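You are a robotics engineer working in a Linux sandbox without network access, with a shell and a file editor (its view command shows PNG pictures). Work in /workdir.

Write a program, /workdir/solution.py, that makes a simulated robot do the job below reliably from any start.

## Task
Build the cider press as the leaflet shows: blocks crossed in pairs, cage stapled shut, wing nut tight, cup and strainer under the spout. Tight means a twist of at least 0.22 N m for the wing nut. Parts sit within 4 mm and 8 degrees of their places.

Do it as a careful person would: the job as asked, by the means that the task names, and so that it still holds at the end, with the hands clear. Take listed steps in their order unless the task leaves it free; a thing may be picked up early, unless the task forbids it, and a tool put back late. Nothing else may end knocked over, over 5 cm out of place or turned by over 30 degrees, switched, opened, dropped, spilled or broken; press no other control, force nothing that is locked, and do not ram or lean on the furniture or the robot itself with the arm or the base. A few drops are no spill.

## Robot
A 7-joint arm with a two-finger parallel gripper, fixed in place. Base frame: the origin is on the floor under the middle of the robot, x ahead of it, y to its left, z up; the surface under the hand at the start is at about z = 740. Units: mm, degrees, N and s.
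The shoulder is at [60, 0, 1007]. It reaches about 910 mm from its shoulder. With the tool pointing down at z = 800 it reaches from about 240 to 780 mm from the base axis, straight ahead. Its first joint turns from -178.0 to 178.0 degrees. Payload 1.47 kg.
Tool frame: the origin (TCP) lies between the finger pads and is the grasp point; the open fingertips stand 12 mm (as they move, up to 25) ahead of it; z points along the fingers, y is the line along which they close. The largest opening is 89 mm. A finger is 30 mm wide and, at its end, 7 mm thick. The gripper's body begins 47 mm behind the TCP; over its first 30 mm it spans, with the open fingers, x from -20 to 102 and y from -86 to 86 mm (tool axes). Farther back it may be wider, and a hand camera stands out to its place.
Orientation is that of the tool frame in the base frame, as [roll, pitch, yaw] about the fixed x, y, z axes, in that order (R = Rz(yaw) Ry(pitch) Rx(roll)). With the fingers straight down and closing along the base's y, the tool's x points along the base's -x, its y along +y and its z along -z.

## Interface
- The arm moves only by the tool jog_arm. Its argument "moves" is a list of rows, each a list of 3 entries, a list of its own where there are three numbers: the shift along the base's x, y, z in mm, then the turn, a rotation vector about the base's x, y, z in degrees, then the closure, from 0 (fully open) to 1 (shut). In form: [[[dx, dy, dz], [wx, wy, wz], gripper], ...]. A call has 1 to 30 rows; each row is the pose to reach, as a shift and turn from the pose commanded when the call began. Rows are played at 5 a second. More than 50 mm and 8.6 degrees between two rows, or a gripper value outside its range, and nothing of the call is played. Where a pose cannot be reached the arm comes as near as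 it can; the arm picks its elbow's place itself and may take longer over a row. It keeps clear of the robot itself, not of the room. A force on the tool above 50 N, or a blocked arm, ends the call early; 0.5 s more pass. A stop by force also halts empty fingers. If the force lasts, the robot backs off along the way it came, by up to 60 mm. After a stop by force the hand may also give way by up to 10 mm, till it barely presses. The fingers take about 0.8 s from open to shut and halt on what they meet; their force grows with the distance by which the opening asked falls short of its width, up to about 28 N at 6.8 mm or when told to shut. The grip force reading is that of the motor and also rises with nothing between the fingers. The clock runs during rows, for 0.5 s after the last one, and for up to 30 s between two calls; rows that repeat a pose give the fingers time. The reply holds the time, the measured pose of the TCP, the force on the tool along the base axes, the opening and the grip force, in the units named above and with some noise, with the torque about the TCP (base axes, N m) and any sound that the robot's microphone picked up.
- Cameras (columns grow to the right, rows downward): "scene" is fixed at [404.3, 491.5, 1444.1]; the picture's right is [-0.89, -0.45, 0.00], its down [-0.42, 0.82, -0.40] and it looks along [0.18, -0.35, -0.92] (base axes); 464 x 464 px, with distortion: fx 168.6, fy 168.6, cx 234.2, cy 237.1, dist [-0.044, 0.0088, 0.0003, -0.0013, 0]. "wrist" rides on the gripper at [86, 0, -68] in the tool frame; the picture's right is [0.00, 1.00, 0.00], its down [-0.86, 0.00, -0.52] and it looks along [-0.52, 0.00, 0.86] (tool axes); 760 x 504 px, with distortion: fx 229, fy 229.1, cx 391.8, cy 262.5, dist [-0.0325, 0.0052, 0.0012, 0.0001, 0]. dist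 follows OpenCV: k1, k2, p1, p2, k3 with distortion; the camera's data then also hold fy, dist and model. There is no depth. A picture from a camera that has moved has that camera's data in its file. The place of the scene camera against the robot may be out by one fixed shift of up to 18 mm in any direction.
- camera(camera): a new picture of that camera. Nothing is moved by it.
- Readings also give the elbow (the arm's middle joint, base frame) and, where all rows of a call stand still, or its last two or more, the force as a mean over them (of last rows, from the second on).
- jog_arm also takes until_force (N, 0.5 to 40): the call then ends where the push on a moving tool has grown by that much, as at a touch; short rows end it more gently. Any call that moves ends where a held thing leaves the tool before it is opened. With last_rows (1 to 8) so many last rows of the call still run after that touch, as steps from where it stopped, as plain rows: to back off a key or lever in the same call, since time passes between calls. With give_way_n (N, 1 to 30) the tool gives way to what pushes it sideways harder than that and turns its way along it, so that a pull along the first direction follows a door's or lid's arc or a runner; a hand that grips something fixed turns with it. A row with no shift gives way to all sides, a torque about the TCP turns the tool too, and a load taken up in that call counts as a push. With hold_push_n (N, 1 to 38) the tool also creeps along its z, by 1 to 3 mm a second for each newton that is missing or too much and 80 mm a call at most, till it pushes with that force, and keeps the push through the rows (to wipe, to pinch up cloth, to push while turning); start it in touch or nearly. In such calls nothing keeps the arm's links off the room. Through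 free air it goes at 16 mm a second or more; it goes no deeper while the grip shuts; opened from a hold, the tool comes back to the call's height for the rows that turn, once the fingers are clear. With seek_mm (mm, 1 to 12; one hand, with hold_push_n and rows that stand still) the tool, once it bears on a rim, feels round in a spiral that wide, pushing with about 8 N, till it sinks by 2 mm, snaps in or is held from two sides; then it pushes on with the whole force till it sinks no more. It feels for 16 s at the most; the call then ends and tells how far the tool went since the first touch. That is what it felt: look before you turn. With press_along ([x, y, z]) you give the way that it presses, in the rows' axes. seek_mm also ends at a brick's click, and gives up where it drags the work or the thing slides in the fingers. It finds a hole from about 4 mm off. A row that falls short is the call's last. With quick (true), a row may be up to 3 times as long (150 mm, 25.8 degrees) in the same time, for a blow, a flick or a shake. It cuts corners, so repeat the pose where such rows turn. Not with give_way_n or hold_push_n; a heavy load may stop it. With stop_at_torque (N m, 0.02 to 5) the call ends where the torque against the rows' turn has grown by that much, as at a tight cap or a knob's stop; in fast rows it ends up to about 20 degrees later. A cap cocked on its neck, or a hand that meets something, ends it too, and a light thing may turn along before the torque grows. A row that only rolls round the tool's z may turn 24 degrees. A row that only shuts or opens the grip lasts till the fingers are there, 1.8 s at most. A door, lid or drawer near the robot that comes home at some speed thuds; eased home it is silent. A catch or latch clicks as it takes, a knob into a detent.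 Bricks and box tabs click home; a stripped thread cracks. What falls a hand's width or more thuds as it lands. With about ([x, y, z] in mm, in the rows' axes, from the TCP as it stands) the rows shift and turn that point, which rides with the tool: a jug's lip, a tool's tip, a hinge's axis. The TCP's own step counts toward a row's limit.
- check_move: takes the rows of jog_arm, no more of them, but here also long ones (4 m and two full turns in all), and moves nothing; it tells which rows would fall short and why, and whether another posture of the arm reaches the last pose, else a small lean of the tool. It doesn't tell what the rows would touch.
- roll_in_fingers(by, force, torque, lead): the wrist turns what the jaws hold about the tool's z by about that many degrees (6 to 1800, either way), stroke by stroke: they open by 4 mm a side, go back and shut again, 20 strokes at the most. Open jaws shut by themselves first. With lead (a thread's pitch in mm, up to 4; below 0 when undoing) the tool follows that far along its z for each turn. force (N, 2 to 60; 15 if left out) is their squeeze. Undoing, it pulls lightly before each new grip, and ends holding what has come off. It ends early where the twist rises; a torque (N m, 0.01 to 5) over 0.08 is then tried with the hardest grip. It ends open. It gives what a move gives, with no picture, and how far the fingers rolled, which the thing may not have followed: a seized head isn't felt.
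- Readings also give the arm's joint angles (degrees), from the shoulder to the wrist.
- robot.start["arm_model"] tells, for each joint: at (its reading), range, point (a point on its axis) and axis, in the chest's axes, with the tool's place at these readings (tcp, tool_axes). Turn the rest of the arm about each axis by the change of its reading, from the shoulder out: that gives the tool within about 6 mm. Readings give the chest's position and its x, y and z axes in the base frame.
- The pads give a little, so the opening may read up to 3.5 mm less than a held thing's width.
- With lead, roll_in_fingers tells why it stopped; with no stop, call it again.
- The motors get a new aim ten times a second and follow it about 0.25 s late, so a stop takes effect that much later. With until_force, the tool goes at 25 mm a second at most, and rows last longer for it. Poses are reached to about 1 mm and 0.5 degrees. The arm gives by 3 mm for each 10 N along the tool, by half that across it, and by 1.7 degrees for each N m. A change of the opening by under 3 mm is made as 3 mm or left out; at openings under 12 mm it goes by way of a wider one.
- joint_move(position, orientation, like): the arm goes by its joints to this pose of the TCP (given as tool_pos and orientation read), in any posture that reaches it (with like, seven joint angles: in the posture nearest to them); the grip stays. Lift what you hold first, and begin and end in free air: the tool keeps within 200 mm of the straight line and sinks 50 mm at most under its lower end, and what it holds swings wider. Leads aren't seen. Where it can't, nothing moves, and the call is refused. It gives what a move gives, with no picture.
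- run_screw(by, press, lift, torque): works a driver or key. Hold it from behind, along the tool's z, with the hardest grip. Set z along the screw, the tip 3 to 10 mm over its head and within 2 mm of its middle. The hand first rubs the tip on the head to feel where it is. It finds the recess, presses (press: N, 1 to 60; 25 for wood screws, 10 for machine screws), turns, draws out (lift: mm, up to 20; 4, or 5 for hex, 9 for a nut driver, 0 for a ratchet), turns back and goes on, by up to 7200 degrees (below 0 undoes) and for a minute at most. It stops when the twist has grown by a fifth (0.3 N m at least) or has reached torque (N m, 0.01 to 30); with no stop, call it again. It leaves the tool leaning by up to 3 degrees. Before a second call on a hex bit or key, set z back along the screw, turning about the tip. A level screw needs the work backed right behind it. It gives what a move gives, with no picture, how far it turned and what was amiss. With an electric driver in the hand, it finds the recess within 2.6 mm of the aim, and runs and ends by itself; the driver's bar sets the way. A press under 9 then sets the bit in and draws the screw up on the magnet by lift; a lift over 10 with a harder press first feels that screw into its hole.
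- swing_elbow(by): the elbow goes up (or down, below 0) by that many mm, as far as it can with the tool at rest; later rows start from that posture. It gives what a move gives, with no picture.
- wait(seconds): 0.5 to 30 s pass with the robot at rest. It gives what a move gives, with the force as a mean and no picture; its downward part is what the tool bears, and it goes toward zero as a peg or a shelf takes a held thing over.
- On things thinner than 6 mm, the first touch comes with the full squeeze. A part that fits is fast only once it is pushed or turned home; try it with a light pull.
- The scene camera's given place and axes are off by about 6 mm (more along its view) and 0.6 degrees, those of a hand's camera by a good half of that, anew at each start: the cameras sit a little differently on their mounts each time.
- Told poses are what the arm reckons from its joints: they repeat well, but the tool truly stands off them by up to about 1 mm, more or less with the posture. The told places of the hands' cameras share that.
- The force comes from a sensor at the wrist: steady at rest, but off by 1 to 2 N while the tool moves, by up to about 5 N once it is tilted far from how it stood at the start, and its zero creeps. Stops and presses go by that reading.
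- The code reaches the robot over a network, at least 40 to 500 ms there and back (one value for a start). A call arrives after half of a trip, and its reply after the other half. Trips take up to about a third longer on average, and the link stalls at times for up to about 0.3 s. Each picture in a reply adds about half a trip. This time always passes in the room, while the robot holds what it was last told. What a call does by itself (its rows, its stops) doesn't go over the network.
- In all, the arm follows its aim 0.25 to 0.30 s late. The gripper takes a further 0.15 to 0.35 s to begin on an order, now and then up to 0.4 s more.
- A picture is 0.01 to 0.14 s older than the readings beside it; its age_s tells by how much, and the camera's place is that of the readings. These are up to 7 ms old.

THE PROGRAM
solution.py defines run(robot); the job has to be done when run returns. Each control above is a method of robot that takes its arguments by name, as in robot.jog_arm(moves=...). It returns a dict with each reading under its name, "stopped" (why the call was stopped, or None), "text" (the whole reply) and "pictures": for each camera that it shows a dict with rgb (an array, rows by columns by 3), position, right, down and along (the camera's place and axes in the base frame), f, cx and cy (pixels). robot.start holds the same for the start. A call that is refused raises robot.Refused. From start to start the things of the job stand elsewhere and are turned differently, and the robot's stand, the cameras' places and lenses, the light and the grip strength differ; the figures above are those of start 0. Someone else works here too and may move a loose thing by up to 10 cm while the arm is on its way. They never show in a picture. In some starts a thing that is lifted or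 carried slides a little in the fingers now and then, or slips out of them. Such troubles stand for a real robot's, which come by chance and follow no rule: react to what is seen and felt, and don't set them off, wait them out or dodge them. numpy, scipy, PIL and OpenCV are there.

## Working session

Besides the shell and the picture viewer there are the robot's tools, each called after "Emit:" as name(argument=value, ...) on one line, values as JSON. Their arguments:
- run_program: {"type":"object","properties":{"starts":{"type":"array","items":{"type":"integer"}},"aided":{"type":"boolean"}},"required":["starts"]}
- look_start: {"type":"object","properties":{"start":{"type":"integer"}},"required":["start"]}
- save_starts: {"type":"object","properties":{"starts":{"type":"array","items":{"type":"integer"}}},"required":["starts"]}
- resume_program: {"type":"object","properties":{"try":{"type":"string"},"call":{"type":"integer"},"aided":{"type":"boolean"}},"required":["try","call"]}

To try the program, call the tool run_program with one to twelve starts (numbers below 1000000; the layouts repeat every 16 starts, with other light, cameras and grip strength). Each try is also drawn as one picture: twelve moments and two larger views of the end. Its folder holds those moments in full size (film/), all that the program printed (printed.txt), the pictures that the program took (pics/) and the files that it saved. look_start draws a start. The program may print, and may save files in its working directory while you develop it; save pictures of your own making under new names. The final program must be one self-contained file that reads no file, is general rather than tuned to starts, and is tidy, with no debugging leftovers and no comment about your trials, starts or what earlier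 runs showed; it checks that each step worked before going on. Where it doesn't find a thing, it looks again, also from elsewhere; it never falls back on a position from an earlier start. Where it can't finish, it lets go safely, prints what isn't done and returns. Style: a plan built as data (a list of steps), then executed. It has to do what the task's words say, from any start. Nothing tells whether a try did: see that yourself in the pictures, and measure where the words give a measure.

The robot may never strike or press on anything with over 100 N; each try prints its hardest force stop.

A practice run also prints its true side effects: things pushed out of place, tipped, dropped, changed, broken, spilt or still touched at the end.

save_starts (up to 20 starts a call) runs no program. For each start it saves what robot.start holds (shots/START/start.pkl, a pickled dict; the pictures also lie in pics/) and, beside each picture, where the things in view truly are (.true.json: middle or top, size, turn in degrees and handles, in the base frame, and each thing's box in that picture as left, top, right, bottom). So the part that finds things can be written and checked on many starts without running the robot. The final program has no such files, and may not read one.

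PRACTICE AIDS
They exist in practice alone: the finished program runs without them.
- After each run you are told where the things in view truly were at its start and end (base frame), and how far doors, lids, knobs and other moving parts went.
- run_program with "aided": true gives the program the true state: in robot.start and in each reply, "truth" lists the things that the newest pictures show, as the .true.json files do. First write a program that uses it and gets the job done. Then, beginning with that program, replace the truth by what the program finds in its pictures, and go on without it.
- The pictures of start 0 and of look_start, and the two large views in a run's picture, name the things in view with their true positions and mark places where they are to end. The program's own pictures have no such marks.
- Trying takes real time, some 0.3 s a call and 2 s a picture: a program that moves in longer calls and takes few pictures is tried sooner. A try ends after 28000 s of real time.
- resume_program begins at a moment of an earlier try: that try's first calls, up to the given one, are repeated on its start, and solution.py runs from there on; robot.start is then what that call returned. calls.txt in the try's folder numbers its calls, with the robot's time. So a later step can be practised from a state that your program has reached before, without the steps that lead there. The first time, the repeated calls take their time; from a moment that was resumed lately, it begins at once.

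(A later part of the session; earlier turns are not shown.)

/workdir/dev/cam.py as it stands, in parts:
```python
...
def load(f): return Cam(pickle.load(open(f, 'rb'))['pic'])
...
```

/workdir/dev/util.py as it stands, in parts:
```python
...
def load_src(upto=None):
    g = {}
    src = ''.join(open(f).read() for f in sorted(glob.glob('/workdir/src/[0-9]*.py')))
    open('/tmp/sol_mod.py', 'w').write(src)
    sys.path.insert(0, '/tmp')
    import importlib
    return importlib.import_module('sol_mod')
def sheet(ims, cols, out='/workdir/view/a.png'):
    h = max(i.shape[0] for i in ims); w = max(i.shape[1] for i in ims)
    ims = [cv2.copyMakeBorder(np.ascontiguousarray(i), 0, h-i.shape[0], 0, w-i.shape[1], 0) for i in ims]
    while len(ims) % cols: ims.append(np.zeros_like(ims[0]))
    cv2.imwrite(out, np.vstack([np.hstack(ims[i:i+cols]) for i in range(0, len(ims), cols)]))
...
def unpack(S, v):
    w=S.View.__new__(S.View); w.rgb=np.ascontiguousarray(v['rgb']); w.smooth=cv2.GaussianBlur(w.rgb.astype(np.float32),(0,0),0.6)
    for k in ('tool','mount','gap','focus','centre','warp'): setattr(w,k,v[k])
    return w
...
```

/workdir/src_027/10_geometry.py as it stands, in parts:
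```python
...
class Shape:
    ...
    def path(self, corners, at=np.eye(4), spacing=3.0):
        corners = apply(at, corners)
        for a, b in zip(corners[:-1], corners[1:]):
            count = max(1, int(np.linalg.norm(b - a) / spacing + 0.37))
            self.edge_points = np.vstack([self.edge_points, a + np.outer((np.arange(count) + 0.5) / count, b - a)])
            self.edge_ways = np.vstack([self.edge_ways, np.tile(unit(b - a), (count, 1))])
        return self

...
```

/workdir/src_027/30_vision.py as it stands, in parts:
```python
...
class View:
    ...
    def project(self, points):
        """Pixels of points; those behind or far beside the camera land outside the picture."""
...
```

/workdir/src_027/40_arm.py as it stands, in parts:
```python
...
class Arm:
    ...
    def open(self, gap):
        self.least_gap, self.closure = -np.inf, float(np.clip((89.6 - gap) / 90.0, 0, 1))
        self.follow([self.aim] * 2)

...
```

View /workdir/runs/027_start47/film.png

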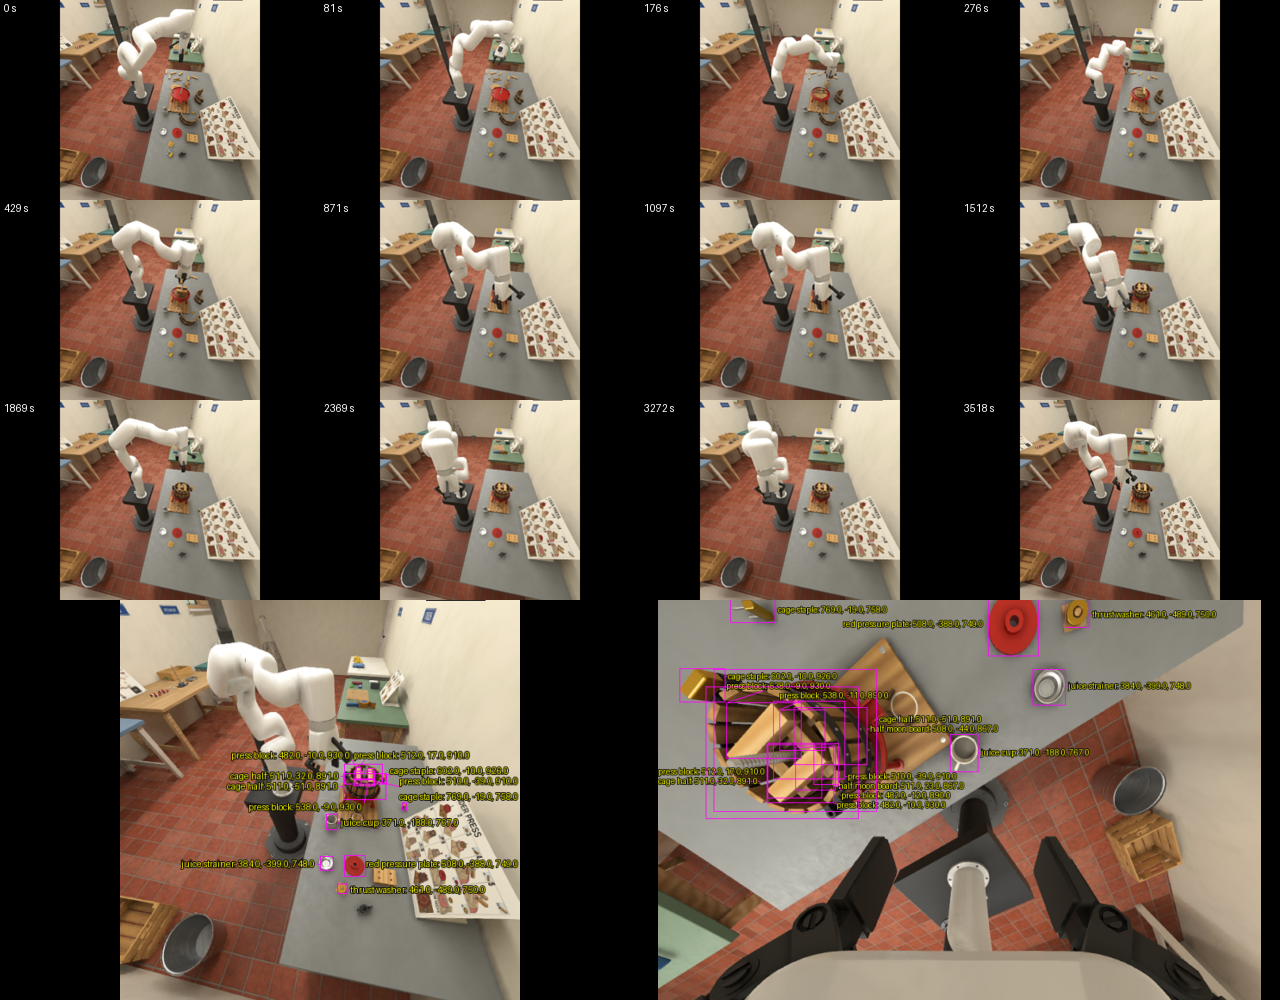

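```bash
cd /workdir; cat src/25_parts.py; cat dev/util.py | head -80; ls runs/027_start47/k*fall* | head -20; ls runs/027_start63/k*fall* | head
```

```text
# ----------------------------------------------------------------- the things
# Each shape stands on z = 0 as it lies on the table. The press's x axis runs from the spindle to the spout.

TABLE = 740.0
TABLE_TOP = np.array([(-660, -230), (740, 470)])    # its corners, in the press's frame
BOARD, FLOOR, SPINDLE_TOP, CUP_X = 16.0, 103.3, 247.4, 131.8
LUG_X, LUG_Y, LUG_TOP = 12.0, 91.0, 86.0
LUGS = [(LUG_X, LUG_Y, LUG_TOP), (LUG_X, -LUG_Y, LUG_TOP)]
LUG_PLAY = 2.0      # degrees by which a staple may easily be turned in its holes
REST_TOP = 32.3
LYING = shift(0, 9, 6) @ turn(x=90)     # a staple on its side, from the frame in which its legs point down
LEG = 25.0
BLOCK_SIDES = 22, 20                    # as the jaws read them: its width and its height
NUT_START, NUT_SEAT, PITCH = FLOOR + 129.5, FLOOR + 119.3, 2.0
LEDGES = (BOARD, *(FLOOR + z for z in (4, 20, 36, 56, 76, 96)))     # heights at which a fallen thing may lie on the press
STANDOFF = 45.0                         # the last look at a thing is from this far above the grip


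def press_shape():
    press = Shape().box(-110.3, 173.7, -107, 107, 0, BOARD).drum(98.8, 99, FLOOR, rims=False, sides=False)
    for radius, z in ((98.8, 114.3), (93.6, 114.3), (93.6, FLOOR), (98.8, 99)):
        press.circle(radius, z, first=10, last=350)
    for angle in range(15, 360, 15):
        press.box(93.6, 98.3, -12.6, 12.6, 99, 114.3, turn(z=angle), edges=False)
    for side in (1, -1):
        press.box(-2, 2, side * 71.3, side * 87.4, FLOOR, 116)
        press.box(98.8, 117.2, side * 11.3, side * 14.7, 99.5, 112.3)
        press.box(-13, 13, -3.5, 3.5, BOARD, BOARD + 8, shift(CUP_X - 11, side * 31.5) @ turn(z=side * 18), edges=False)
    press.box(93.6, 117.2, -11.3, 11.3, 99.5, FLOOR, edges=False)
    press.drum(6.7, FLOOR, SPINDLE_TOP - 5, rims=False).drum(4, SPINDLE_TOP - 5, SPINDLE_TOP, rims=False, sides=False)
    press.circle(4, SPINDLE_TOP).circle(27.1, BOARD, shift(CUP_X)).circle(23.8, BOARD, shift(CUP_X))
    for angle in (60, 180, 300):
        press.drum(6.5, BOARD, 99, turn(z=angle) @ shift(88.7), rims=False)
    return press


def cage_shape():
    cage = Shape()
    for stave in range(8):
        cage.box(70.7, 78.3, -11.15, 11.15, 0, 94, turn(z=(stave - 3.5) * 22.12))
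    for z0, z1 in ((14, 30), (70, 86)):
        cage.circle(80.5, z0, first=-84, last=84).circle(80.5, z1, first=-84, last=84)
        for angle in range(-77, 78, 14):
            cage.box(78.3, 80, -9.8, 9.8, z0, z1, turn(z=angle), edges=False)
    for side in (1, -1):
        at = shift(LUG_X, side * LUG_Y)
        cage.drum(7.3, 69, LUG_TOP, at).circle(3.3, LUG_TOP, at)
    return cage


def moon_shape():
    moon = Shape().box(24.2, 43.4, -42.6, 42.6, 12, 26).prism(arc(65.6, -76, 76, 13), 0, 12, edges=False)
    for side in (1, -1):
        moon.prism([(1, side * 15.5), (1, side * 65.6), (16, side * 63.6), (16, side * 8)], 0, 12, edges=False)
    for z in (0, 12):
        moon.circle(65.6, z, first=-89, last=89).circle(15.5, z, first=-86, last=86)
        moon.path([(1, 15.5, z), (1, 65.6, z)]).path([(1, -15.5, z), (1, -65.6, z)])
    return moon


def nut_shape():
    nut = Shape().drum(14.8, 0, 20).circle(7.6, 20)
    wing = [(13, 2), (21.5, 6.3), (29.7, 20.5), (29.1, 32), (26.8, 35.3), (18.2, 34.1), (13, 20)]
    for angle in (0, 180):
        nut.prism(wing, -3.9, 3.9, turn(z=angle) @ turn(x=90))
    return nut


def staple_shape():
    staple = Shape(gleams=True).rounded_box((17.5, 5.6, 8.4), 2.5, LYING @ shift(z=9))
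    for side in (1, -1):
        at = LYING @ shift(side * LUG_X)
        staple.drum(1.9, -19.5, 0, at, rims=False).drum(0.6, -LEG, -19.5, at, rims=False, sides=False)
        staple.rod(*apply(at, [(0, 0, -19.5), (0, 0, -LEG)]), 1.9, 0.5, spacing=1.3)
        staple.path([(-0.3, 0, -LEG), (0.3, 0, -LEG)], at, spacing=0.2)
    return staple


def cup_shape():
    cup = Shape().drum(27, 0, 54).circle(23.9, 54).circle(27, 43.9).circle(27, 49.5)
    cup.drum(3.5, 14, 41, shift(45.3), rims=False)
    for z in (12.9, 42.8):
        cup.drum(3.5, 27, 43, shift(z=z) @ turn(y=90), rims=False)
    return cup.path([(29, -3.4, 44), (47, -3.4, 44), (48.8, 0, 44), (47, 3.4, 44), (29, 3.4, 44)], spacing=1.5)


def strainer_shape():
    strainer = Shape().circle(29, 17).circle(26.9, 17).circle(29, 7).circle(19.9, 9).circle(15.9, 2)
    for angle in range(0, 360, 20):
        strainer.box(26.9, 28.6, -5, 5, 7, 17, turn(z=angle), edges=False)
        strainer.box(19.9, 28, -4.4, 4.4, 7, 9, turn(z=angle), edges=False)
    return strainer.drum(17, 0, 2, rims=False, sides=False)


def rest_shape():
    rest = Shape().box(-44.8, 44.8, -29.8, 29.8, 0, REST_TOP)
    for x in (-24, 24):
        for y in (-LUG_X, LUG_X):
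            rest.circle(3.5, REST_TOP, shift(x, y))
    return rest


def leaflet_shape():
    """The sheet leans back along its x axis; its foot lies along y."""
    leaflet = Shape().prism([(0, 0), (0, 4), (151, 265), (190, 0)], -210, 210, turn(x=90), edges=False)
    for y in (-210, -120, -40, 40, 120, 210):
        leaflet.path([(0, y, 4.5), (136, y, 240)], spacing=8)
    return leaflet.path([(0, -210, 4), (0, 210, 4)], spacing=8)


@dataclass(eq=False)
class Stance:
    """A way to lie on the table, and the stance to which a thing is turned next on its way back upright."""
    pose: np.ndarray
    period: float
    spots: np.ndarray
    grips: list
    then: "Stance" = None

    @property
    def drop(self):
        """How far above the table a thing that was taken from this stance is let go."""
        return 2.0 if self.then else 0.0


@dataclass(eq=False)
class Kind:
    """A kind of thing: how many there are, their shape, its turn of symmetry, where it shows which colour, its grips."""
    name: str
    count: int
    shape: Shape
    period: float
    colour: str
    spots: np.ndarray
    grips: list = ()
    heights: tuple = (0.0,)     # above the table, at which it may be found

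    def __post_init__(self):
        self.stances = [Stance(self.shape.laid(shift()), self.period, self.spots, self.grips)]

    def may_topple(self, rotation, period, spots, grips, then=None):
        """Adds a stance, with those of the grips at which the hand keeps clear of the thing itself."""
        def fits(grip):
            hand = np.vstack(hand_skin(grip.release))
            return all(clearance(apply(grip.pose, hand - back * UP), [(self.shape, shift())], 1) >= 1 for back in (0, 12))
        grips = [replace(grip, axial=True) for grip in grips if fits(grip)]
        self.stances.append(Stance(self.shape.laid(rotation), period, spots, grips, then or self.stances[0]))
        return self.stances[-1]

    def stance_at(self, pose):
        return max(self.stances, key=lambda stance: stance.pose[2, :3] @ pose[2, :3])

    def spots_at(self, pose):
        return apply(pose, self.stance_at(pose).spots)


def spots_along(x0, x1, y, z):
    return at_height(np.c_[np.linspace(x0, x1, 9), np.full(9, y)], z)


STAPLE_HEAD = spots_along(-13, 13, 0, 6)
LEANS, FAR_LEANS, SKEWS = (0, 12, -12, 24, -24, 35, -36, -48), (-36, -48, -56), (25, -25, 34, -34, 42, -42)
PRESS = Kind("press", 1, press_shape(), 360, "red", at_height(arc(50), FLOOR))
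LEAFLET = Kind("leaflet", 1, leaflet_shape(), 360, "pale",
               np.array([(x, y, 6 + x * 1.73) for x in range(10, 71, 15) for y in range(-180, 181, 60)]))
WALL = Kind("wall", 1, Shape().box(-900, 900, 480, 600, -50, 900, edges=False), 360, "pale", np.zeros((0, 3)))
CAGE = Kind("cage half", 2, cage_shape(), 360, "wood", at_height(arc(74.5, -77.4, 77.4, 8), 94),
            [grip for gap in (0, 1, -1, 2, -2) for grip in
             pinches(turn(z=22.12 * gap) @ shift(74.8, 0, 70), 24, 11.4, (90, -90), LEANS, cost=2.5 * abs(gap))])
DISC = Kind("drain disc", 1, Shape().drum(67.8, 0, 10).drum(13.8, 10, 24).circle(7.9, 24), 0, "wood",
            at_height(arc(50), 10), pinches(shift(z=12), 12, 27.6, (0,), (0, 20, -20, 37, 41, -40)))
MOON = Kind("half-moon board", 2, moon_shape(), 360, "wood", at_height(arc(55, -80, 80, 12), 12),
            pinches(shift(33.8, 0, 14), 12, 19.2, (90, -90), LEANS, (0, 14, -14, 24, -24))
            + pinches(shift(33.8, 0, 14), 12, 19.2, (90, -90), FAR_LEANS, skews=SKEWS))
REST = Kind("staple rest", 1, rest_shape(), 180, "wood", spots_along(-35, 35, 0, REST_TOP))
PLATE = Kind("pressure plate", 1, Shape().drum(43.8, 0, 6).drum(15.7, 6, 18).circle(8, 18), 0, "red",
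             at_height(arc(32), 6), pinches(shift(z=8), 10, 31.4, (0,), LEANS))
CUP = Kind("cup", 1, cup_shape(), 360, "pale", at_height(arc(25.5), 54),
           pinches(shift(z=32), 22, 54, (0, 180), LEANS)
           + pinches(shift(z=32), 22, 54, (25, -25, 48, -48, 132, -132, 155, -155), LEANS, cost=1)
           + pinches(shift(z=47.5), 6.5, 54, (70, -70, 90, -90, 110, -110), LEANS, cost=4))
BLOCK = Kind("block", 6, Shape().box(-49.7, 49.7, -10.85, 10.85, 0, 20), 180, "wood", spots_along(-42, 42, 0, 20),
             pinches(shift(z=3), 17, BLOCK_SIDES[0], (0,), LEANS, (0, 22, -22, 30, -30))
             + pinches(shift(z=3), 17, BLOCK_SIDES[0], (0,), FAR_LEANS, skews=SKEWS))
STRAINER = Kind("strainer", 1, strainer_shape(), 0, "grey", at_height(arc(23), 9),
                pinches(shift(z=4), 13, 58, (0,), LEANS))
WASHER = Kind("washer", 1, Shape().drum(17.6, 0, 5).circle(8.4, 5), 0, "brass", at_height(arc(13), 5),
              pinches(shift(z=-3), 8, 35.2, (0,), LEANS) + pinches(shift(z=1.6), 3.4, 35.2, (0,), LEANS, cost=5),
              (8.2, 0.0))
NUT = Kind("wing nut", 1, nut_shape(), 180, "dark",
           np.vstack([at_height(arc(11, count=9), 20), [(22, 0, 34), (-22, 0, 34)]]),
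           pinches(shift(z=3), 17, 29.6, (0,), LEANS) + pinches(shift(z=18.5), 14, 59, (90,), LEANS, cost=2)
           + pinches(shift(z=3), 17, 29.6, (20, -20), FAR_LEANS, cost=3))
STAPLE = Kind("staple", 2, staple_shape(), 360, "brass", spots_along(-13, 13, 0, 12),
              pinches(shift(z=2), 9.5, 35, (90, -90), (0, 10, -10, 20, -20, 35, -35, -45, -50, -55))
              + pinches(shift(z=2), 9.5, 35, (90, -90), (0, 10, -10), (9, -9), cost=5)
              + pinches(shift(z=2), 9.5, 16.8, (0, 180), (-36, -45, -55), cost=4)
              + pinches(shift(0, 12.7, 2), 9.5, 42.6, (0, 180), (0, 6, -6), cost=6)
              + pinches(LYING @ shift(z=3), 15, 35, (90, -90), (0, 12, -12, -24, -36), (0, 6, -6))
              + pinches(LYING @ shift(z=3), 15, 35, (90, -90), (24, -48), (0, 6, -6), cost=2)
              + pinches(LYING @ shift(z=10), 8, 11, (0, 180), (0, -12, -24, -36, -48), cost=8))
KINDS = [PRESS, LEAFLET, CAGE, DISC, MOON, REST, PLATE, CUP, BLOCK, STRAINER, WASHER, NUT, STAPLE]
TINTS = {   # the least and the most redness, yellowness and lightness, against the table's grey
    "red": ((0.55, -0.3, -2.0), (2.5, 0.5, 0.3)),
    "wood": ((0.08, 0.17, -0.9), (0.5, 0.68, 0.7)),
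    "brass": ((0.0, 0.55, -0.9), (0.55, 2.5, 1.0)),
    "dark": ((-0.18, -0.18, -3.0), (0.2, 0.2, -0.3)),
    "pale": ((-0.15, -0.15, 0.03), (0.22, 0.22, 2.0)),
    "grey": ((-0.15, -0.15, -0.5), (0.15, 0.15, 1.2)),
}


def add_toppled_stances():
    """A toppled thing is taken with the hand leaning far to one side, and set up with it leaning to the other."""
    leans, on_side = (0, -20, -45, -50, -55, 35), turn(x=90)

    spots = at_height(arc(74.5, -55, 55, 6), 47)
    grips = [grip for side in (1, -1) for grip in
             pinches(turn(z=side * 77.4) @ shift(74.8, 0, 42) @ turn(x=-side * 90) @ shift(z=-8), 19, 9, (90, -90),
                     (0, 20, -20, 38, -38, 48, -48))
             + pinches(turn(z=side * 66.4) @ shift(74.8, 0, 75), 19, 11, (90, -90), (42, -42, -52), cost=1)
             + pinches(turn(z=side * 55.3) @ shift(74.8, 0, 75), 19, 10, (90, -90), (42, -42, -52), cost=2)]
    on_its_back = CAGE.may_topple(turn(y=90), 360, spots, grips)
    for rotation in (turn(y=90) @ turn(z=11), turn(y=90) @ turn(z=-11), turn(y=-90)):
        CAGE.may_topple(rotation, 360, spots, grips)
    CAGE.may_topple(turn(x=180), 360, at_height(spots[:, :2], 0), grips, on_its_back)

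    def floor_under(kind, rotation, point):
        lying = kind.shape.laid(rotation)
        return inverse(lying) @ shift(*apply(lying, point)[:2], 2.5)

    for rotation in (turn(x=30), turn(x=60), on_side):      # with its legs propped up, or on its head
        STAPLE.may_topple(rotation, 360, STAPLE_HEAD,
                          pinches(floor_under(STAPLE, rotation, 6 * UP), 12, 35, (90, -90), leans, (0, 8, -8)))

    def topple_nut(rotation, then=None):
        grips = pinches(floor_under(NUT, rotation, 25 * UP), 10, 58, (90, -90), leans)
        return NUT.may_topple(rotation, 360, at_height(arc(8), 10), grips, then)
    topple_nut(on_side @ turn(z=22))
    topple_nut(on_side @ turn(z=-22))
    topple_nut(turn(x=125), topple_nut(on_side))

    for handle in (-31, 90, 211):
        rotation = on_side @ turn(z=handle)
        CUP.may_topple(rotation, 360, at_height(arc(15), 25),
                       pinches(shift(z=35) @ inverse(rotation) @ shift(z=-8), 14, 54, (90, -90), leans))

    spots, (width, height) = spots_along(-42, 42, 0, 10), BLOCK_SIDES
    on_end = BLOCK.may_topple(turn(y=-90), 180, spots, pinches(shift(25, 0, 3), 17, width, (180,), (-45, -50, -55))
                              + pinches(shift(35, 0, 10) @ turn(y=90), 14, width, (0,), (0, -20)))
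    floor = shift(25, -8, 10) @ inverse(on_side)
    BLOCK.may_topple(on_side, 180, spots, pinches(floor, 18, height, (180,), leans)
                     + pinches(floor, 18, height, (0, 180), LEANS, (0, 12, -12), cost=3), on_end)


add_toppled_stances()


@dataclass(eq=False)
class Thing:
    kind: Kind
    pose: np.ndarray
    sure: bool = True       # the last look at its place showed it there
    built: bool = False
    setbacks: int = 0
    falls: int = 0
    way_out: tuple = ()     # offsets by which it leaves a tight place, the farthest first
    failed: tuple = ()      # the grips that have gone wrong on it
    fallen: bool = False    # it is missing, and may lie in any stance and on top of others
    haunts: tuple = ()      # where it was last taken from and bound for: poses, each with its way out

    @property
    def body(self):
        return self.kind.shape, self.pose

    @property
    def middle(self):
        return apply(self.pose, self.kind.shape.middle)

    @property
    def stance(self):
        return self.kind.stance_at(self.pose)
import sys, pickle, json, glob, time, os
import numpy as np, cv2
def load_src(upto=None):
    g = {}
    src = ''.join(open(f).read() for f in sorted(glob.glob('/workdir/src/[0-9]*.py')))
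    open('/tmp/sol_mod.py', 'w').write(src)
    sys.path.insert(0, '/tmp')
    import importlib
    return importlib.import_module('sol_mod')
def sheet(ims, cols, out='/workdir/view/a.png'):
    h = max(i.shape[0] for i in ims); w = max(i.shape[1] for i in ims)
    ims = [cv2.copyMakeBorder(np.ascontiguousarray(i), 0, h-i.shape[0], 0, w-i.shape[1], 0) for i in ims]
    while len(ims) % cols: ims.append(np.zeros_like(ims[0]))
    cv2.imwrite(out, np.vstack([np.hstack(ims[i:i+cols]) for i in range(0, len(ims), cols)]))
class FakeRobot:
    def __init__(s, start): s.start = start
def truth(s):
    out = {}
    for f in glob.glob('/workdir/shots/%d/pics/000_*.true.json' % s):
        for t in json.load(open(f))['things']: out[(t['name'], tuple(t['centre']))] = t
    return list(out.values())
def draw(S, view, things, scale=1, col=(0,255,0), others=()):
    im=cv2.resize(view.rgb[...,::-1],None,fx=scale,fy=scale,interpolation=cv2.INTER_CUBIC)
    for shape,pose in things:
        p,_=S.visible_edges(shape,pose,view,others)
        for u in (view.project(S.apply(pose,p))+0.5)*scale-0.5: cv2.circle(im,tuple(int(round(a)) for a in u),0 if scale<3 else 1,col,-1)
    return im
def survey_views(S, s):
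    d=pickle.load(open(f'/workdir/runs/008_start{s}/survey.pkl','rb'))
    arm=S.Arm(FakeRobot(d['start'])); views=[arm.view_of(p) for p in d['pics']]
    f=f'/tmp/cal_{s}.pkl'
    if not os.path.exists(f):
        K=S.KINDS['press']
        ch=S.Chart(S.shift(450,0,740),(300,450),views[:1],[])
        pose=next(ch.matches(K.shape,360,np.eye(4)))[0]
        pose,m,sup=S.calibrate(K.shape,pose,views[6:]); pickle.dump((pose,m),open(f,'wb'))
    pose,m=pickle.load(open(f,'rb'))
    for v in views: v.mount=m
    arm.mount=m
    return arm,views,pose
def run_state(run, n=10**6):
    fs=[f for f in sorted(glob.glob(f'/workdir/runs/{run}/state[0-9]*.pkl'))]
    return pickle.load(open([f for f in fs if int(f[-7:-4])<=n and int(f[-7:-4])>0][-1] if n>=int(fs[1][-7:-4]) else fs[1],'rb'))
def run_view(S, run, n, gap=88.8):
    """the wrist picture of call n of a run"""
    calls=[int(l.split()[0]) for l in open(f'/workdir/runs/{run}/calls.txt') if 'camera' in l]
    refused=[int(l[1:l.index(']')]) for l in open(f'/workdir/runs/{run}/log.txt') if 'REFUSED' in l]
    total=sum(1 for _ in open(f'/workdir/runs/{run}/calls.txt'))
    pics=sorted(glob.glob(f'/workdir/runs/{run}/pics/*_wrist.png'),key=lambda f:int(os.path.basename(f).split('_')[0]))[1:]
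    f=pics[calls.index(n-sum(r<n for r in refused))]
    p=json.load(open(f[:-3]+'json')); p['rgb']=cv2.imread(f)[...,::-1]
    st=run_state(run,n)
    return S.View(p,S.told_camera(p)@S.inverse(st['told']),st['mount'],gap)
def run_scene(S, run, n=10**6, st=None):
    st=st or run_state(run,n); K={k.name:k for k in S.KINDS+[S.WALL]}; sc=S.Scene(); sc.frame=st.get('frame',st['things'][0][1])
    sc.things=[S.Thing(K[t[0]],t[1],t[2],t[3]) for t in st['things'] if t[0] in K]
    return sc
def unpack(S, v):
    w=S.View.__new__(S.View); w.rgb=np.ascontiguousarray(v['rgb']); w.smooth=cv2.GaussianBlur(w.rgb.astype(np.float32),(0,0),0.6)
    for k in ('tool','mount','gap','focus','centre','warp'): setattr(w,k,v[k])
    return w
def drops(kind=None, run='017'):
    for f in sorted(glob.glob(f'/workdir/runs/{run}_start*/drop*.pkl')):
        d=pickle.load(open(f,'rb')); d['id']=f.split('_start')[1].replace('/drop','.')[:-4]
        if kind is None or d['kind'] in kind: yield d
def first_survey(S, run):
    lines=open(f'/workdir/runs/{run}/log.txt').read().split('\n'); num=lambda l:int(l[1:l.index(']')])
    n0=[num(l) for l in lines if ' survey' in l][0]; refused=[num(l) for l in lines if 'REFUSED' in l]
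    calls=[int(l.split()[0]) for l in open(f'/workdir/runs/{run}/calls.txt') if 'camera' in l]
    ns=[n for n in range(n0+1,n0+60) if n not in refused and n-sum(r<n for r in refused) in calls][:8]
    return [run_view(S,run,n) for n in ns]
runs/027_start47/k1011_fall.pkl
runs/027_start47/k1018_fall.pkl
runs/027_start47/k1034_fall.pkl
runs/027_start47/k1041_fall.pkl
runs/027_start47/k1057_fall.pkl
runs/027_start47/k1070_fall.pkl
runs/027_start47/k1086_fall.pkl
runs/027_start47/k1093_fall.pkl
runs/027_start47/k1109_fall.pkl
runs/027_start47/k1116_fall.pkl
runs/027_start47/k1132_fall.pkl
runs/027_start47/k1139_fall.pkl
runs/027_start47/k1155_fall.pkl
runs/027_start47/k1168_fall.pkl
runs/027_start47/k1184_fall.pkl
runs/027_start47/k1191_fall.pkl
runs/027_start47/k1207_fall.pkl
runs/027_start47/k1214_fall.pkl
runs/027_start47/k1230_fall.pkl
runs/027_start47/k1237_fall.pkl
runs/027_start63/k1000_fall.pkl
runs/027_start63/k1007_fall.pkl
runs/027_start63/k1023_fall.pkl
runs/027_start63/k1030_fall.pkl
runs/027_start63/k1046_fall.pkl
runs/027_start63/k1053_fall.pkl
runs/027_start63/k1069_fall.pkl
runs/027_start63/k1076_fall.pkl
runs/027_start63/k1092_fall.pkl
runs/027_start63/k1131_fall.pkl
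```

```bash
cd /workdir; cat src/30_vision.py src/35_scene.py
```

```text
# -------------------------------------------------------------------- vision

SUM = np.ones((1, 3), np.float32)


def told_camera(picture):
    """The pose of a picture's camera as the robot tells it."""
    pose = shift(*picture["position"])
    axes = np.array([picture["right"], picture["down"], picture["along"]], float)
    pose[:3, :3] = Rotation.from_matrix(axes.T).as_matrix()
    return pose


def edge_field(image):
    """How clear the edges at each pixel are (0 to 1), with twice their normal's angle as the phase."""
    dx, dy = (cv2.Sobel(image, -1, *order, scale=0.125) for order in ((1, 0), (0, 1)))
    square = cv2.transform(dx * dx - dy * dy, SUM) + 2j * cv2.transform(dx * dy, SUM)
    return square / (np.abs(square) + (0.012 * (cv2.transform(image, SUM) + 120)) ** 2)


def brassiness(image):
    """How nearly each pixel is as yellow as brass (0 to 1)."""
    _, green, blue = np.split(image, 3, axis=2)
    return np.clip(((green - blue) / (green + blue + 25) - 0.1) / 0.3, 0, 1)


class View:
    """A picture of the hand's camera, with the tool's pose, the camera's place on it and the jaws' opening."""

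    def __init__(self, picture, tool, mount, gap):
        self.rgb = np.ascontiguousarray(picture["rgb"])
        self.smooth = cv2.GaussianBlur(self.rgb.astype(np.float32), (0, 0), 0.6)
        self.tool, self.mount, self.gap = tool, mount, gap
        self.focus = np.array([picture["f"], picture.get("fy", picture["f"])], float)
        self.centre = np.array([picture["cx"], picture["cy"]], float) - 0.5
        self.warp = np.array(picture.get("dist", np.zeros(5)), float)

    @property
    def camera(self):
        return self.tool @ self.mount

    @property
    def eye(self):
        return self.camera[:3, 3]

    @cached_property
    def dulled(self):
        """The same view with all that is as yellow as brass painted flat, so that its gleams give no edges."""
        view, brass = copy(self), brassiness(self.smooth)
        view.smooth = self.smooth * (1 - brass) ** 2 + brass * np.float32([255, 255, 0])
        vars(view).pop("blurred_edges", None)
        return view

    def remount(self, mount):
        self.mount = mount
        vars(self).pop("dulled", None)

    def suited(self, shape):
        return self.dulled if shape.gleams else self

    @cached_property
    def blurred_edges(self):
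        edges = edge_field(self.smooth)
        return cv2.GaussianBlur(np.dstack([edges.real, edges.imag]).astype(np.float32), (0, 0), 2.0)

    def project(self, points):
        """Pixels of points; those behind or far beside the camera land outside the picture."""
        local = apply(inverse(self.camera), points)
        depth = np.maximum(local[..., 2], 1e-3)
        x, y = np.clip(local[..., 0] / depth, -3, 3), np.clip(local[..., 1] / depth, -3, 3)
        k1, k2, p1, p2, k3 = self.warp
        r2 = x * x + y * y
        gain = 1 + r2 * (k1 + r2 * (k2 + r2 * k3))
        bent = [x * gain + 2 * p1 * x * y + p2 * (r2 + 2 * x * x), y * gain + p1 * (r2 + 2 * y * y) + 2 * p2 * x * y]
        return np.stack(bent, -1) * self.focus + self.centre

    def bearings(self, pixels):
        """Unit rays through pixels, in the camera's axes."""
        bent = ((np.asarray(pixels, float) - self.centre) / self.focus).reshape(-1, 1, 2)
        flat = cv2.undistortPoints(bent, np.eye(3), self.warp).reshape(-1, 2)
        return unit(at_height(flat, 1.0))

    def sample(self, pixels, image=None):
        pixels = pixels.astype(np.float32)
        return cv2.remap(self.smooth if image is None else image, pixels[..., 0], pixels[..., 1], cv2.INTER_LINEAR,
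                         borderMode=cv2.BORDER_REPLICATE)

    def in_frame(self, pixels, margin=4):
        return ((pixels >= margin) & (pixels < np.array(self.rgb.shape[1::-1]) - margin)).all(-1)

    def shows(self, points, things=()):
        """Which points lie in the picture, hidden neither by the hand nor by these (shape, pose) things."""
        free = self.in_frame(self.project(points))
        for shape, pose, grow in [(hand_shape(self.gap), self.tool, 1.2)] + [(*thing, -0.35) for thing in things]:
            if free.any():
                back = inverse(pose)
                free[free] = ~shape.hides(apply(back, self.eye), apply(back, points[free]), grow)
        return free

    def tint(self, points):
        """Redness, yellowness and lightness at these points, against the grey of the table round about."""
        around = at_height(np.vstack([arc(radius) for radius in range(40, 241, 40)]) + points[:, :2].mean(0), TABLE)
        spots, table = (np.log(self.sample(self.project(where)[None])[0] + 5) for where in (points, around))
        table = table[np.argsort(np.ptp(table, axis=1) + ~self.shows(around))[:len(table) // 3]]
        red, green, blue = np.median(spots, 0) - np.median(table, 0)
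        return np.array([red - green, green - blue, green])

    def shows_brass(self, points):
        return np.median(brassiness(self.sample(self.project(points)[None]))) > 0.7

    def across(self, points, ways):
        """Pixels of edge points, and unit steps in the picture across their edges."""
        pixels = self.project(points)
        along = unit(self.project(points + 0.1 * ways) - pixels)
        return pixels, along[..., ::-1] * (-1, 1)

    def steepness(self, pixels, normals, reach):
        """Offsets across each edge, the colour's slope at them, and the brightness round about."""
        offsets = np.arange(-reach - 1.0, reach + 1.01, 0.5)
        line = pixels[:, None] + offsets[:, None] * normals[:, None]
        along = np.c_[normals[:, 1], -normals[:, 0]][:, None]
        colours = (self.sample(line - along) + self.sample(line) + self.sample(line + along)) / 3
        slope = np.linalg.norm(colours[:, 2:] - colours[:, :-2], axis=2)
        return offsets[1:-1], slope, colours.mean((1, 2))[:, None] + 40.0

    def nearest_edges(self, pixels, normals, reach):
        """For each point: how far across lies the likeliest edge of the picture, and how clear that is (0 to 1)."""
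        offsets, slope, light = self.steepness(pixels, normals, reach)
        before, here, after = slope[:, :-2], slope[:, 1:-1], slope[:, 2:]
        clear = np.where((here >= before) & (here > after), np.clip((here - 2.5) / light / 0.1, 0, 1), 0.0)
        merit = clear * (here / light) ** 0.25 * np.exp(-(offsets[1:-1] / (0.6 * reach + 0.4)) ** 2)
        best = np.arange(len(pixels)), merit.argmax(1)
        fine = 0.25 * (before - after)[best] / np.minimum((before + after - 2 * here)[best], -1e-6)
        return offsets[1:-1][best[1]] + np.clip(fine, -0.25, 0.25), clear[best]


def visible_edges(shape, pose, view, others):
    """The edge points of a shape that a view shows, and their directions, in the shape's axes."""
    points, ways = shape.edges(apply(inverse(pose), view.eye))
    placed = apply(pose, points)
    end_on = np.abs((unit(placed - view.eye) * (ways @ pose[:3, :3].T)).sum(1)) > 0.97
    keep = view.shows(placed, [(shape, pose), *others]) & ~end_on
    return points[keep], ways[keep]


def misfit(view, pose, edges, reach):
    """For placed edge points: the pixels that each moves per mm, that it is off, and how clear its edge is."""
    points, ways = apply(pose, edges[0]), edges[1] @ pose[:3, :3].T
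    pixels, normals = view.across(points, ways)
    rates = np.stack([((view.project(points + 0.1 * axis) - pixels) * normals).sum(1) / 0.1 for axis in np.eye(3)], 1)
    return (points, rates, *view.nearest_edges(pixels, normals, reach))


def leverage(points, rates, frame):
    """The pixels that points move per mm along, and per degree about, the axes of a frame."""
    return np.c_[rates @ frame[:3, :3], np.radians(np.cross(points - frame[:3, 3], rates)) @ frame[:3, :3]]


def borne_out(misses, clear):
    return np.minimum(2 * clear, 1) * (np.abs(misses) < 0.9)


def best_step(equations, strayed, leeway, reach):
    """The step that best explains the misses, with outliers played down, and the share of edges borne out."""
    rows, misses, clear = (np.concatenate(part) for part in zip(*equations))
    stiffness, step = 1.0 / np.maximum(leeway, 1e-3) ** 2, np.zeros(len(leeway))
    for _ in range(4):
        trust = 0.5 * clear / (1 + ((misses - rows @ step) / (0.3 * reach)) ** 2)
        step = np.linalg.solve(rows.T * trust @ rows + np.diag(stiffness), rows.T * trust @ misses - stiffness * strayed)
    return step, borne_out(misses, clear).mean()


def fit(shape, guess, views, leeway, others=(), reaches=(6, 4, 3, 2, 2, 1.5, 1.5), frame=None):
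    """Fits a shape's edges to pictures. Gives the pose and the share of its edges that the pictures bear out.

    leeway: how far the guess may be off along (mm) and about (degrees) the axes of a frame, or the base's at its middle.
    """
    frame = shift(*apply(guess, shape.middle)) if frame is None else frame
    pose, strayed, views = guess, np.zeros(6), [view.suited(shape) for view in views]
    for count, reach in enumerate(reaches):
        if count % 3 == 0:
            seen = [visible_edges(shape, pose, view, others) for view in views]
        misfits = [misfit(view, pose, edges, reach) for view, edges in zip(views, seen) if len(edges[0]) >= 8]
        if not misfits:
            return guess, 0.0
        equations = [(leverage(points, rates, frame), misses, clear) for points, rates, misses, clear in misfits]
        step, support = best_step(equations, strayed, np.array(leeway, float), reach)
        strayed += step
        pose = frame @ shift(*strayed[:3]) @ turn(*strayed[3:]) @ inverse(frame) @ guess
    return pose, support


def weakest_support(shape, pose, view, others, axes):
    """The share of edges borne out among those that hold a shape against the shift, along some axes, for which it is least."""
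    edges = visible_edges(shape, pose, view, others)
    if len(edges[0]) < 8:
        return 0.0
    _, rates, misses, clear = misfit(view.suited(shape), pose, edges, 1.5)
    rates = rates @ axes
    return linalg.eigvalsh(rates.T * borne_out(misses, clear) @ rates, rates.T @ rates + 1e-6 * np.eye(axes.shape[1]))[0]


def likeliest(shape, guess, view, moves, others, doubts=0.0):
    """The few unlike moves (poses that act on the guess) after which a shape's edges meet most edges of a picture."""
    points, ways = (part[::len(part) // 120 + 1] for part in visible_edges(shape, guess, view, others))
    if len(points) < 8:
        return []
    turns = (moves @ guess)[:, :3, :3].transpose(0, 2, 1)
    placed = points @ turns + (moves @ guess)[:, None, :3, 3]
    pixels, normals = view.across(placed, ways @ turns)
    edges = view.sample(pixels, view.suited(shape).blurred_edges) @ [1, -1j]
    chosen = []
    for index in np.argsort(doubts - (edges * (normals @ [1, 1j]) ** 2).real.mean(1))[:100]:
        if all(np.linalg.norm(placed[index] - placed[other], axis=1).max() > 6 for other in chosen):
            chosen.append(index)
    return moves[chosen[:4]]


def locate(shape, guess, view, leeway, others, period, lead=0.08):
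    """Fits a shape to a close view near a guess, or farther off if that leads by so much. Gives its pose and support."""
    def fit_from(start):
        pose, support = fit(shape, start, [view], leeway, others)
        return pose, (support + 2 * weakest_support(shape, pose, view, others, np.eye(3, 2))) / 3

    near = fit_from(guess)
    if near[1] > 0.8 - lead:
        return near
    span, spins = np.arange(-21, 22, 3), np.outer(range(-48, 49, 6) if period else [0], UP)
    moves = moves_about(apply(guess, shape.middle), product(span, span, [0]), spins)
    far = [fit_from(move @ guess) for move in likeliest(shape, guess, view, moves, others)]
    return max([found for found in far if found[1] > near[1] + lead], key=lambda found: found[1], default=near)


def locate_held(shape, guess, point, view, others):
    """Fits a shape that the pads hold at a point. Gives its pose, and whether it has slid from the guess.

    One view tells little along its line of sight, so the guess holds unless a slide clearly changes the picture.
    """
    closing = view.tool[:3, 1]
    across = unit(np.cross(closing, apply(guess, point) - view.eye))
    axes = np.eye(4)
    axes[:3, :3] = np.c_[across, closing, np.cross(across, closing)]

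    def fit_from(start, depth):
        pose, support = fit(shape, start, [view], (2, 0.7, depth, 1.5, 3 * depth, 1.5), others, (4, 3, 2, 1.5, 1.5),
                            shift(*apply(start, point)) @ axes)
        return pose, (support + 3 * weakest_support(shape, pose, view, others, across[:, None])) / 4

    def shows_slide(pose):
        return np.abs((apply(pose, shape.corners) - apply(near, shape.corners)) @ across).max() > 2.5

    near, support = fit_from(guess, 0.5)
    if support > 0.5 or len(visible_edges(shape, guess, view, others)[0]) < 25:
        return near, False
    down = unit(closing * closing[2] - UP)
    slides, spins = np.array(list(product(np.arange(-6, 21, 2), (-3, 0, 3)))), np.arange(-40, 41, 4)
    moves = moves_about(apply(guess, point), slides @ [down, np.cross(down, closing)], np.outer(spins, closing))
    doubts = (((slides / (100, 20)) ** 2).sum(1)[:, None] + (spins / 100) ** 2).ravel()
    far = [fit_from(move @ guess, 1.0) for move in likeliest(shape, guess, view, moves, others, doubts)]
    far = [(pose, merit) for pose, merit in far if merit > max(support + 0.2, 0.55) and shows_slide(pose)]
    return (max(far, key=lambda found: found[1])[0], True) if far else (near, False)


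def moves_about(point, shifts, spins):
    """All pairs of a shift and a turn about a point, as poses."""
    turns = np.array([shift(*point) @ turn(*spin) @ shift(*-point) for spin in spins])
    return (np.array([shift(*by) for by in shifts])[:, None] @ turns).reshape(-1, 4, 4)


def calibrate(things, views, screens):
    """Refits things on the table together with the camera's place on the hand. Gives the share of edges borne out."""
    leeway = np.array([4, 4, 8, 1, 1, 1] + [20, 20, 0.2, 5] * len(things))
    strayed = np.zeros(len(leeway))
    for count, reach in enumerate((10, 8, 6, 5, 4, 4, 3, 3, 2, 2, 2, 1.5, 1.5, 1.5)):
        if count % 3 == 0:
            seen = [(number, thing, view, visible_edges(*thing.body, view, screens(thing)))
                    for number, thing in enumerate(things) for view in views
                    if np.linalg.norm(view.eye - thing.middle) < 650]
        equations = []
        for number, thing, view, edges in seen:
            if len(edges[0]) >= 8:
                points, rates, misses, clear = misfit(view.suited(thing.kind.shape), thing.pose, edges, reach)
                rows = np.zeros((len(points), len(things), 4))
                rows[:, number] = leverage(points, rates, shift(*thing.pose[:3, 3]))[:, [0, 1, 2, 5]]
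                equations.append((np.c_[-leverage(points, rates, view.camera), rows.reshape(len(points), -1)], misses, clear))
        step, support = best_step(equations, strayed, leeway, reach)
        strayed += step
        for view in views:
            view.remount(view.mount @ shift(*step[:3]) @ turn(*step[3:6]))
        for thing, (*by, angle) in zip(things, step[6:].reshape(-1, 4)):
            thing.pose = moved(thing.pose, by, angle * UP)
    return support


class Chart:
    """A patch of the table on which the edges of several pictures are laid together, height by height."""
    CELL, COARSE = 2.0, 8

    def __init__(self, frame, half_sizes, views, others):
        self.frame, self.views, self.others, self.layers = frame, views, others, {}
        self.counts = [fft.next_fast_len(int(half / self.CELL / self.COARSE * 2) + 1) for half in half_sizes]
        self.size = tuple(self.COARSE * count for count in self.counts)
        cells = np.meshgrid(*((np.arange(count) + 0.5) * self.COARSE - 0.5 for count in self.counts))
        self.grid = self.place_of(np.stack(cells, -1).reshape(-1, 2))

    def place_of(self, cells):
        return apply(self.frame, at_height((cells - np.array(self.size) / 2) * self.CELL, 0))

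    def spread(self, values):
        return cv2.resize(values.reshape(*self.counts[::-1], -1).astype(np.float32), self.size)

    def layer(self, height):
        """The spectrum of the edges' doubled directions at a height above the table."""
        if height not in self.layers:
            points, total, weights = self.grid + height * UP, 0.0, 0.02
            for view in self.views:
                trust = view.shows(points, self.others) * (400 / np.linalg.norm(points - view.eye, axis=1)) ** 4
                if trust.any():
                    trust = self.spread(np.minimum(trust, 3))
                    total = total + trust * edge_field(view.sample(self.spread(view.project(points))))
                    weights = weights + trust
            self.layers[height] = fft.fft2(np.zeros(self.size[::-1], np.complex64) + total / weights)
        return self.layers[height]

    def matches(self, shape, period, lying, level_count):
        """The spots and headings, best first, at which the outline from above of a shape lying so meets most edges."""
        eye = shape.middle + 900 * lying[2, :3]
        points, ways = shape.edges(eye)
        keep = (np.abs(ways @ lying[2, :3]) < 0.3) & ~shape.hides(eye, points)
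        points, ways = apply(lying, points[keep]), ways[keep] @ lying[:3, :3].T
        heights = np.round(points[:, 2] / 4) * 4
        levels, members = np.unique(heights, return_counts=True)
        levels = levels[np.argsort(-members)[:level_count]]
        best, yaws = np.full(self.size[::-1], -1, np.float32), np.zeros(self.size[::-1], np.float32)
        for yaw in np.linspace(0, period, int(np.radians(period) * shape.radius / 5) + 1, endpoint=False):
            spectrum = 0
            for level in levels:
                cells = np.round(apply(turn(z=yaw), points[heights == level])[:, 1::-1] / self.CELL).astype(int)
                normals = 1j * (ways[heights == level] @ [1, 1j, 0]) * np.exp(1j * np.radians(yaw))
                pattern = np.zeros(self.size[::-1], np.complex64)
                np.add.at(pattern, tuple((cells % self.size[::-1]).T), normals ** 2)
                spectrum = spectrum + self.layer(level) * fft.fft2(pattern).conj()
            score = fft.ifft2(spectrum).real / np.isin(heights, levels).sum()
            yaws[score > best] = yaw
            best = np.maximum(best, score)
        rows, columns = np.nonzero((best == cv2.dilate(best, np.ones((13, 13)))) & (best > 0.33))
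        for index in np.argsort(-best[rows, columns])[:150]:
            row, column = rows[index], columns[index]
            place = self.place_of(np.array([[column, row]]))[0]
            yield shift(*place) @ turn(z=yaw_of(self.frame) + yaws[row, column]), best[row, column]


class Scene:
    """What is known of the things on the table."""

    def __init__(self):
        self.things, self.frame = [], None

    def lay_out(self, press):
        """Places the table, and the wall behind it, by the pose of the press."""
        self.frame = level(moved(press, (TABLE - press[2, 3]) * UP))
        self.things = [thing for thing in self.things if thing.kind is not WALL] + [Thing(WALL, self.frame, built=True)]

    def on_table(self, points, margin=0.0):
        """Which points lie over the table, that far inside its edges."""
        local = apply(inverse(self.frame), points)[..., :2]
        return ((local > TABLE_TOP[0] + margin) & (local < TABLE_TOP[1] - margin)).all(-1)

    def of(self, kind):
        return [thing for thing in self.things if thing.kind is kind]

    def bodies(self, but=None):
        return [thing.body for thing in self.things if thing is not but]

    def screens(self, but=None):
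        """The bodies that are tall enough to hide others."""
        return [thing.body for thing in self.things if thing is not but and thing.sure and thing.kind is not WALL
                and (thing.built or thing.kind.shape.half[2] > 25)]

    def best_views(self, kind, pose, views, but=None):
        """The three nearest views that show most of a thing."""
        spots, screens = kind.spots_at(pose), self.screens(but)
        views = sorted(views, key=lambda view: np.linalg.norm(view.eye - pose[:3, 3]))
        return [view for view in views if view.shows(spots, screens).mean() > 0.6][:3]

    def may_be(self, kind, pose, fallen=False):
        """Whether such a thing could be there: on the table and clear of the others; only a fallen one may lie on them."""
        if kind is PRESS:
            return True
        if kind is LEAFLET and not (self.on_table(pose[:3, 3], 60) and pose[:3, 0] @ self.frame[:3, 1] > 0):
            return False
        spots, bodies = kind.spots_at(pose), [thing.body for thing in self.things if thing.sure]
        if fallen:
            outside = apply(pose, kind.shape.skin)
            bottom = outside[:, 2].min()
            if bottom > TABLE + 6 and clearance(outside[outside[:, 2] < bottom + 12], bodies, 6) >= 6:
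                return False
            room = np.median([clearance(point[None], bodies) for point in (spots + at_height(spots[:, :2], bottom)) / 2])
        else:
            room = clearance(np.vstack([spots, at_height(spots[:, :2], TABLE + 4)]), bodies)
        return self.on_table(pose[:3, 3]) and room > 0.5

    def try_guess(self, kind, guess, views, fallen):
        """How well the views show such a thing near a guess, and at what pose; 0 where the colour is wrong."""
        views = self.best_views(kind, guess, views) if self.may_be(kind, guess, fallen) else []
        if not views:
            return 0.0, guess
        tint = np.median([view.tint(kind.spots_at(guess)) for view in views], 0)
        if (tint < TINTS[kind.colour][0]).any() or (tint > TINTS[kind.colour][1]).any():
            return 0.0, guess
        pose, support = fit(kind.shape, guess, views, (5, 5, 0.5, 0.1, 0.1, 5), self.screens(), (4, 3, 2, 2, 1.5))
        if fallen and support < 0.75:
            tilted, share = fit(kind.shape, guess, views, (6, 6, 8, 8, 8, 6), self.screens(), (6, 5, 4, 3, 3, 2, 2, 1.5))
            if share - 0.06 > support and apply(tilted, kind.shape.corners)[:, 2].min() > TABLE - 4:
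                pose, support = tilted, share - 0.06
        if fallen and kind is CAGE:     # its top and bottom look much alike, but for the dark lugs
            lugs = apply(pose @ shift(z=-8), LUGS)
            support -= 0.2 * max(np.median([view.tint(lugs)[2] for view in views]) + 0.6, 0)
        return support, pose

    def candidates(self, kind, lying, chart, least, fallen):
        """The poses at which a chart's pictures may show such a thing lying so, each with its merit."""
        stance = kind.stance_at(lying)
        for spot, score in chart.matches(kind.shape, stance.period, lying, 5 if stance.then else 2):
            guesses = [spot @ turn(z=angle) @ lying for angle in ((0, 180) if stance.period > 180 else (0,))]
            support, pose = max((self.try_guess(kind, guess, chart.views, fallen) for guess in guesses), key=itemgetter(0))
            if support + score / 2 > least:
                yield support + score / 2, pose

    def search(self, views, frame, half_sizes, kinds=KINDS, least=0.8):
        """Looks in a patch of the table for the things whose places aren't known; for fallen ones only in several views."""
        for kind in kinds:
            wanted = kind.count - sum(thing.sure for thing in self.of(kind))
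            fallen = any(thing.fallen for thing in self.of(kind))
            if wanted <= 0 or (fallen and len(views) < 2):
                continue
            chart, found = Chart(frame, half_sizes, views, self.screens()), []
            ways = [shift(z=height) for height in kind.heights + (LEDGES if fallen else ())]
            for lying in ways + [stance.pose for stance in kind.stances[1:] if fallen]:
                found += islice(self.candidates(kind, lying, chart, least, fallen), wanted + (3 if fallen else 8))
            for guess, _ in (haunt for thing in self.of(kind) if thing.fallen for haunt in thing.haunts):
                support, pose = self.try_guess(kind, guess, views, True)
                found += [(support + 0.3, pose)] if support + 0.3 > least else []
            for _, pose in sorted(found, key=itemgetter(0), reverse=True):
                if wanted and self.may_be(kind, pose, fallen):
                    self.enter(kind, pose)
                    wanted -= 1

    def search_table(self, views, least=0.8):
        self.search(views, self.frame @ shift(*TABLE_TOP.mean(0)), np.ptp(TABLE_TOP, axis=0) / 2 + 40, least=least)

    def enter(self, kind, pose):
        """Notes a thing that was found: the nearest that had gone missing, or a new one."""
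        missing = [thing for thing in self.of(kind) if not thing.sure]
        if missing:
            thing = min(missing, key=lambda thing: apart(thing.pose, pose)[0])
            thing.pose, thing.sure, thing.fallen = pose, True, False
            thing.way_out = next((way_out for haunt, way_out in thing.haunts if apart(haunt, pose)[0] < 6), ())
        else:
            self.things.append(Thing(kind, pose))

    def update(self, view, centre):
        """Checks the loose things round a place against a new picture, and finds those that have been moved."""
        for thing in self.things:
            loose = not (thing.built or thing.fallen) and np.linalg.norm(thing.middle - centre) < 300
            if loose and self.best_views(thing.kind, thing.pose, [view], thing):
                shape, screens = thing.kind.shape, self.screens(thing)
                pose, support = fit(shape, thing.pose, [view], (3, 3, 0.3, 0.1, 0.1, 3), screens, (3, 2, 1.5))
                support = (2 * support + weakest_support(shape, pose, view, screens, np.eye(3, 2))) / 3
                thing.sure = support > (0.5 if thing.sure else 0.65)
                if thing.sure:
                    thing.pose = pose
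        self.search([view], shift(*centre[:2], TABLE), (300, 300), KINDS[2:])
```

```bash
cd /workdir; cat > dev/t_fall27.py <<'E'
import sys; sys.path.insert(0,'/workdir/dev')
from util import *
S=load_src()
ims=[]
for run,ks,p in (('027_start47',[341,],(720,-131,758)),('027_start63',[536],(696,139,758))):
    fs=sorted(glob.glob(f'/workdir/runs/{run}/k*_fall.pkl'),key=lambda f:int(os.path.basename(f)[1:].split('_')[0]))
    print([os.path.basename(f) for f in fs[:8]])
    for k in ks:
        f=[f for f in fs if int(os.path.basename(f)[1:].split('_')[0])>=k-2][0]
        d=pickle.load(open(f,'rb'))
        for v in d['views'][:3]:
            v=unpack(S,v); u=v.project(np.array([p],float))[0]
            x,y=int(u[0]),int(u[1]); im=cv2.copyMakeBorder(v.rgb[...,::-1],60,60,60,60,0)[max(y,0):y+120,max(x,0):x+120]
            ims.append(cv2.resize(im,None,fx=3.5,fy=3.5,interpolation=cv2.INTER_CUBIC))
sheet(ims,3)
E
python3 dev/t_fall27.py
```

```text
['k341_fall.pkl', 'k357_fall.pkl', 'k364_fall.pkl', 'k380_fall.pkl', 'k387_fall.pkl', 'k403_fall.pkl', 'k434_fall.pkl', 'k450_fall.pkl']
['k363_fall.pkl', 'k380_fall.pkl', 'k488_fall.pkl', 'k536_fall.pkl', 'k552_fall.pkl', 'k559_fall.pkl', 'k575_fall.pkl', 'k582_fall.pkl']
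```

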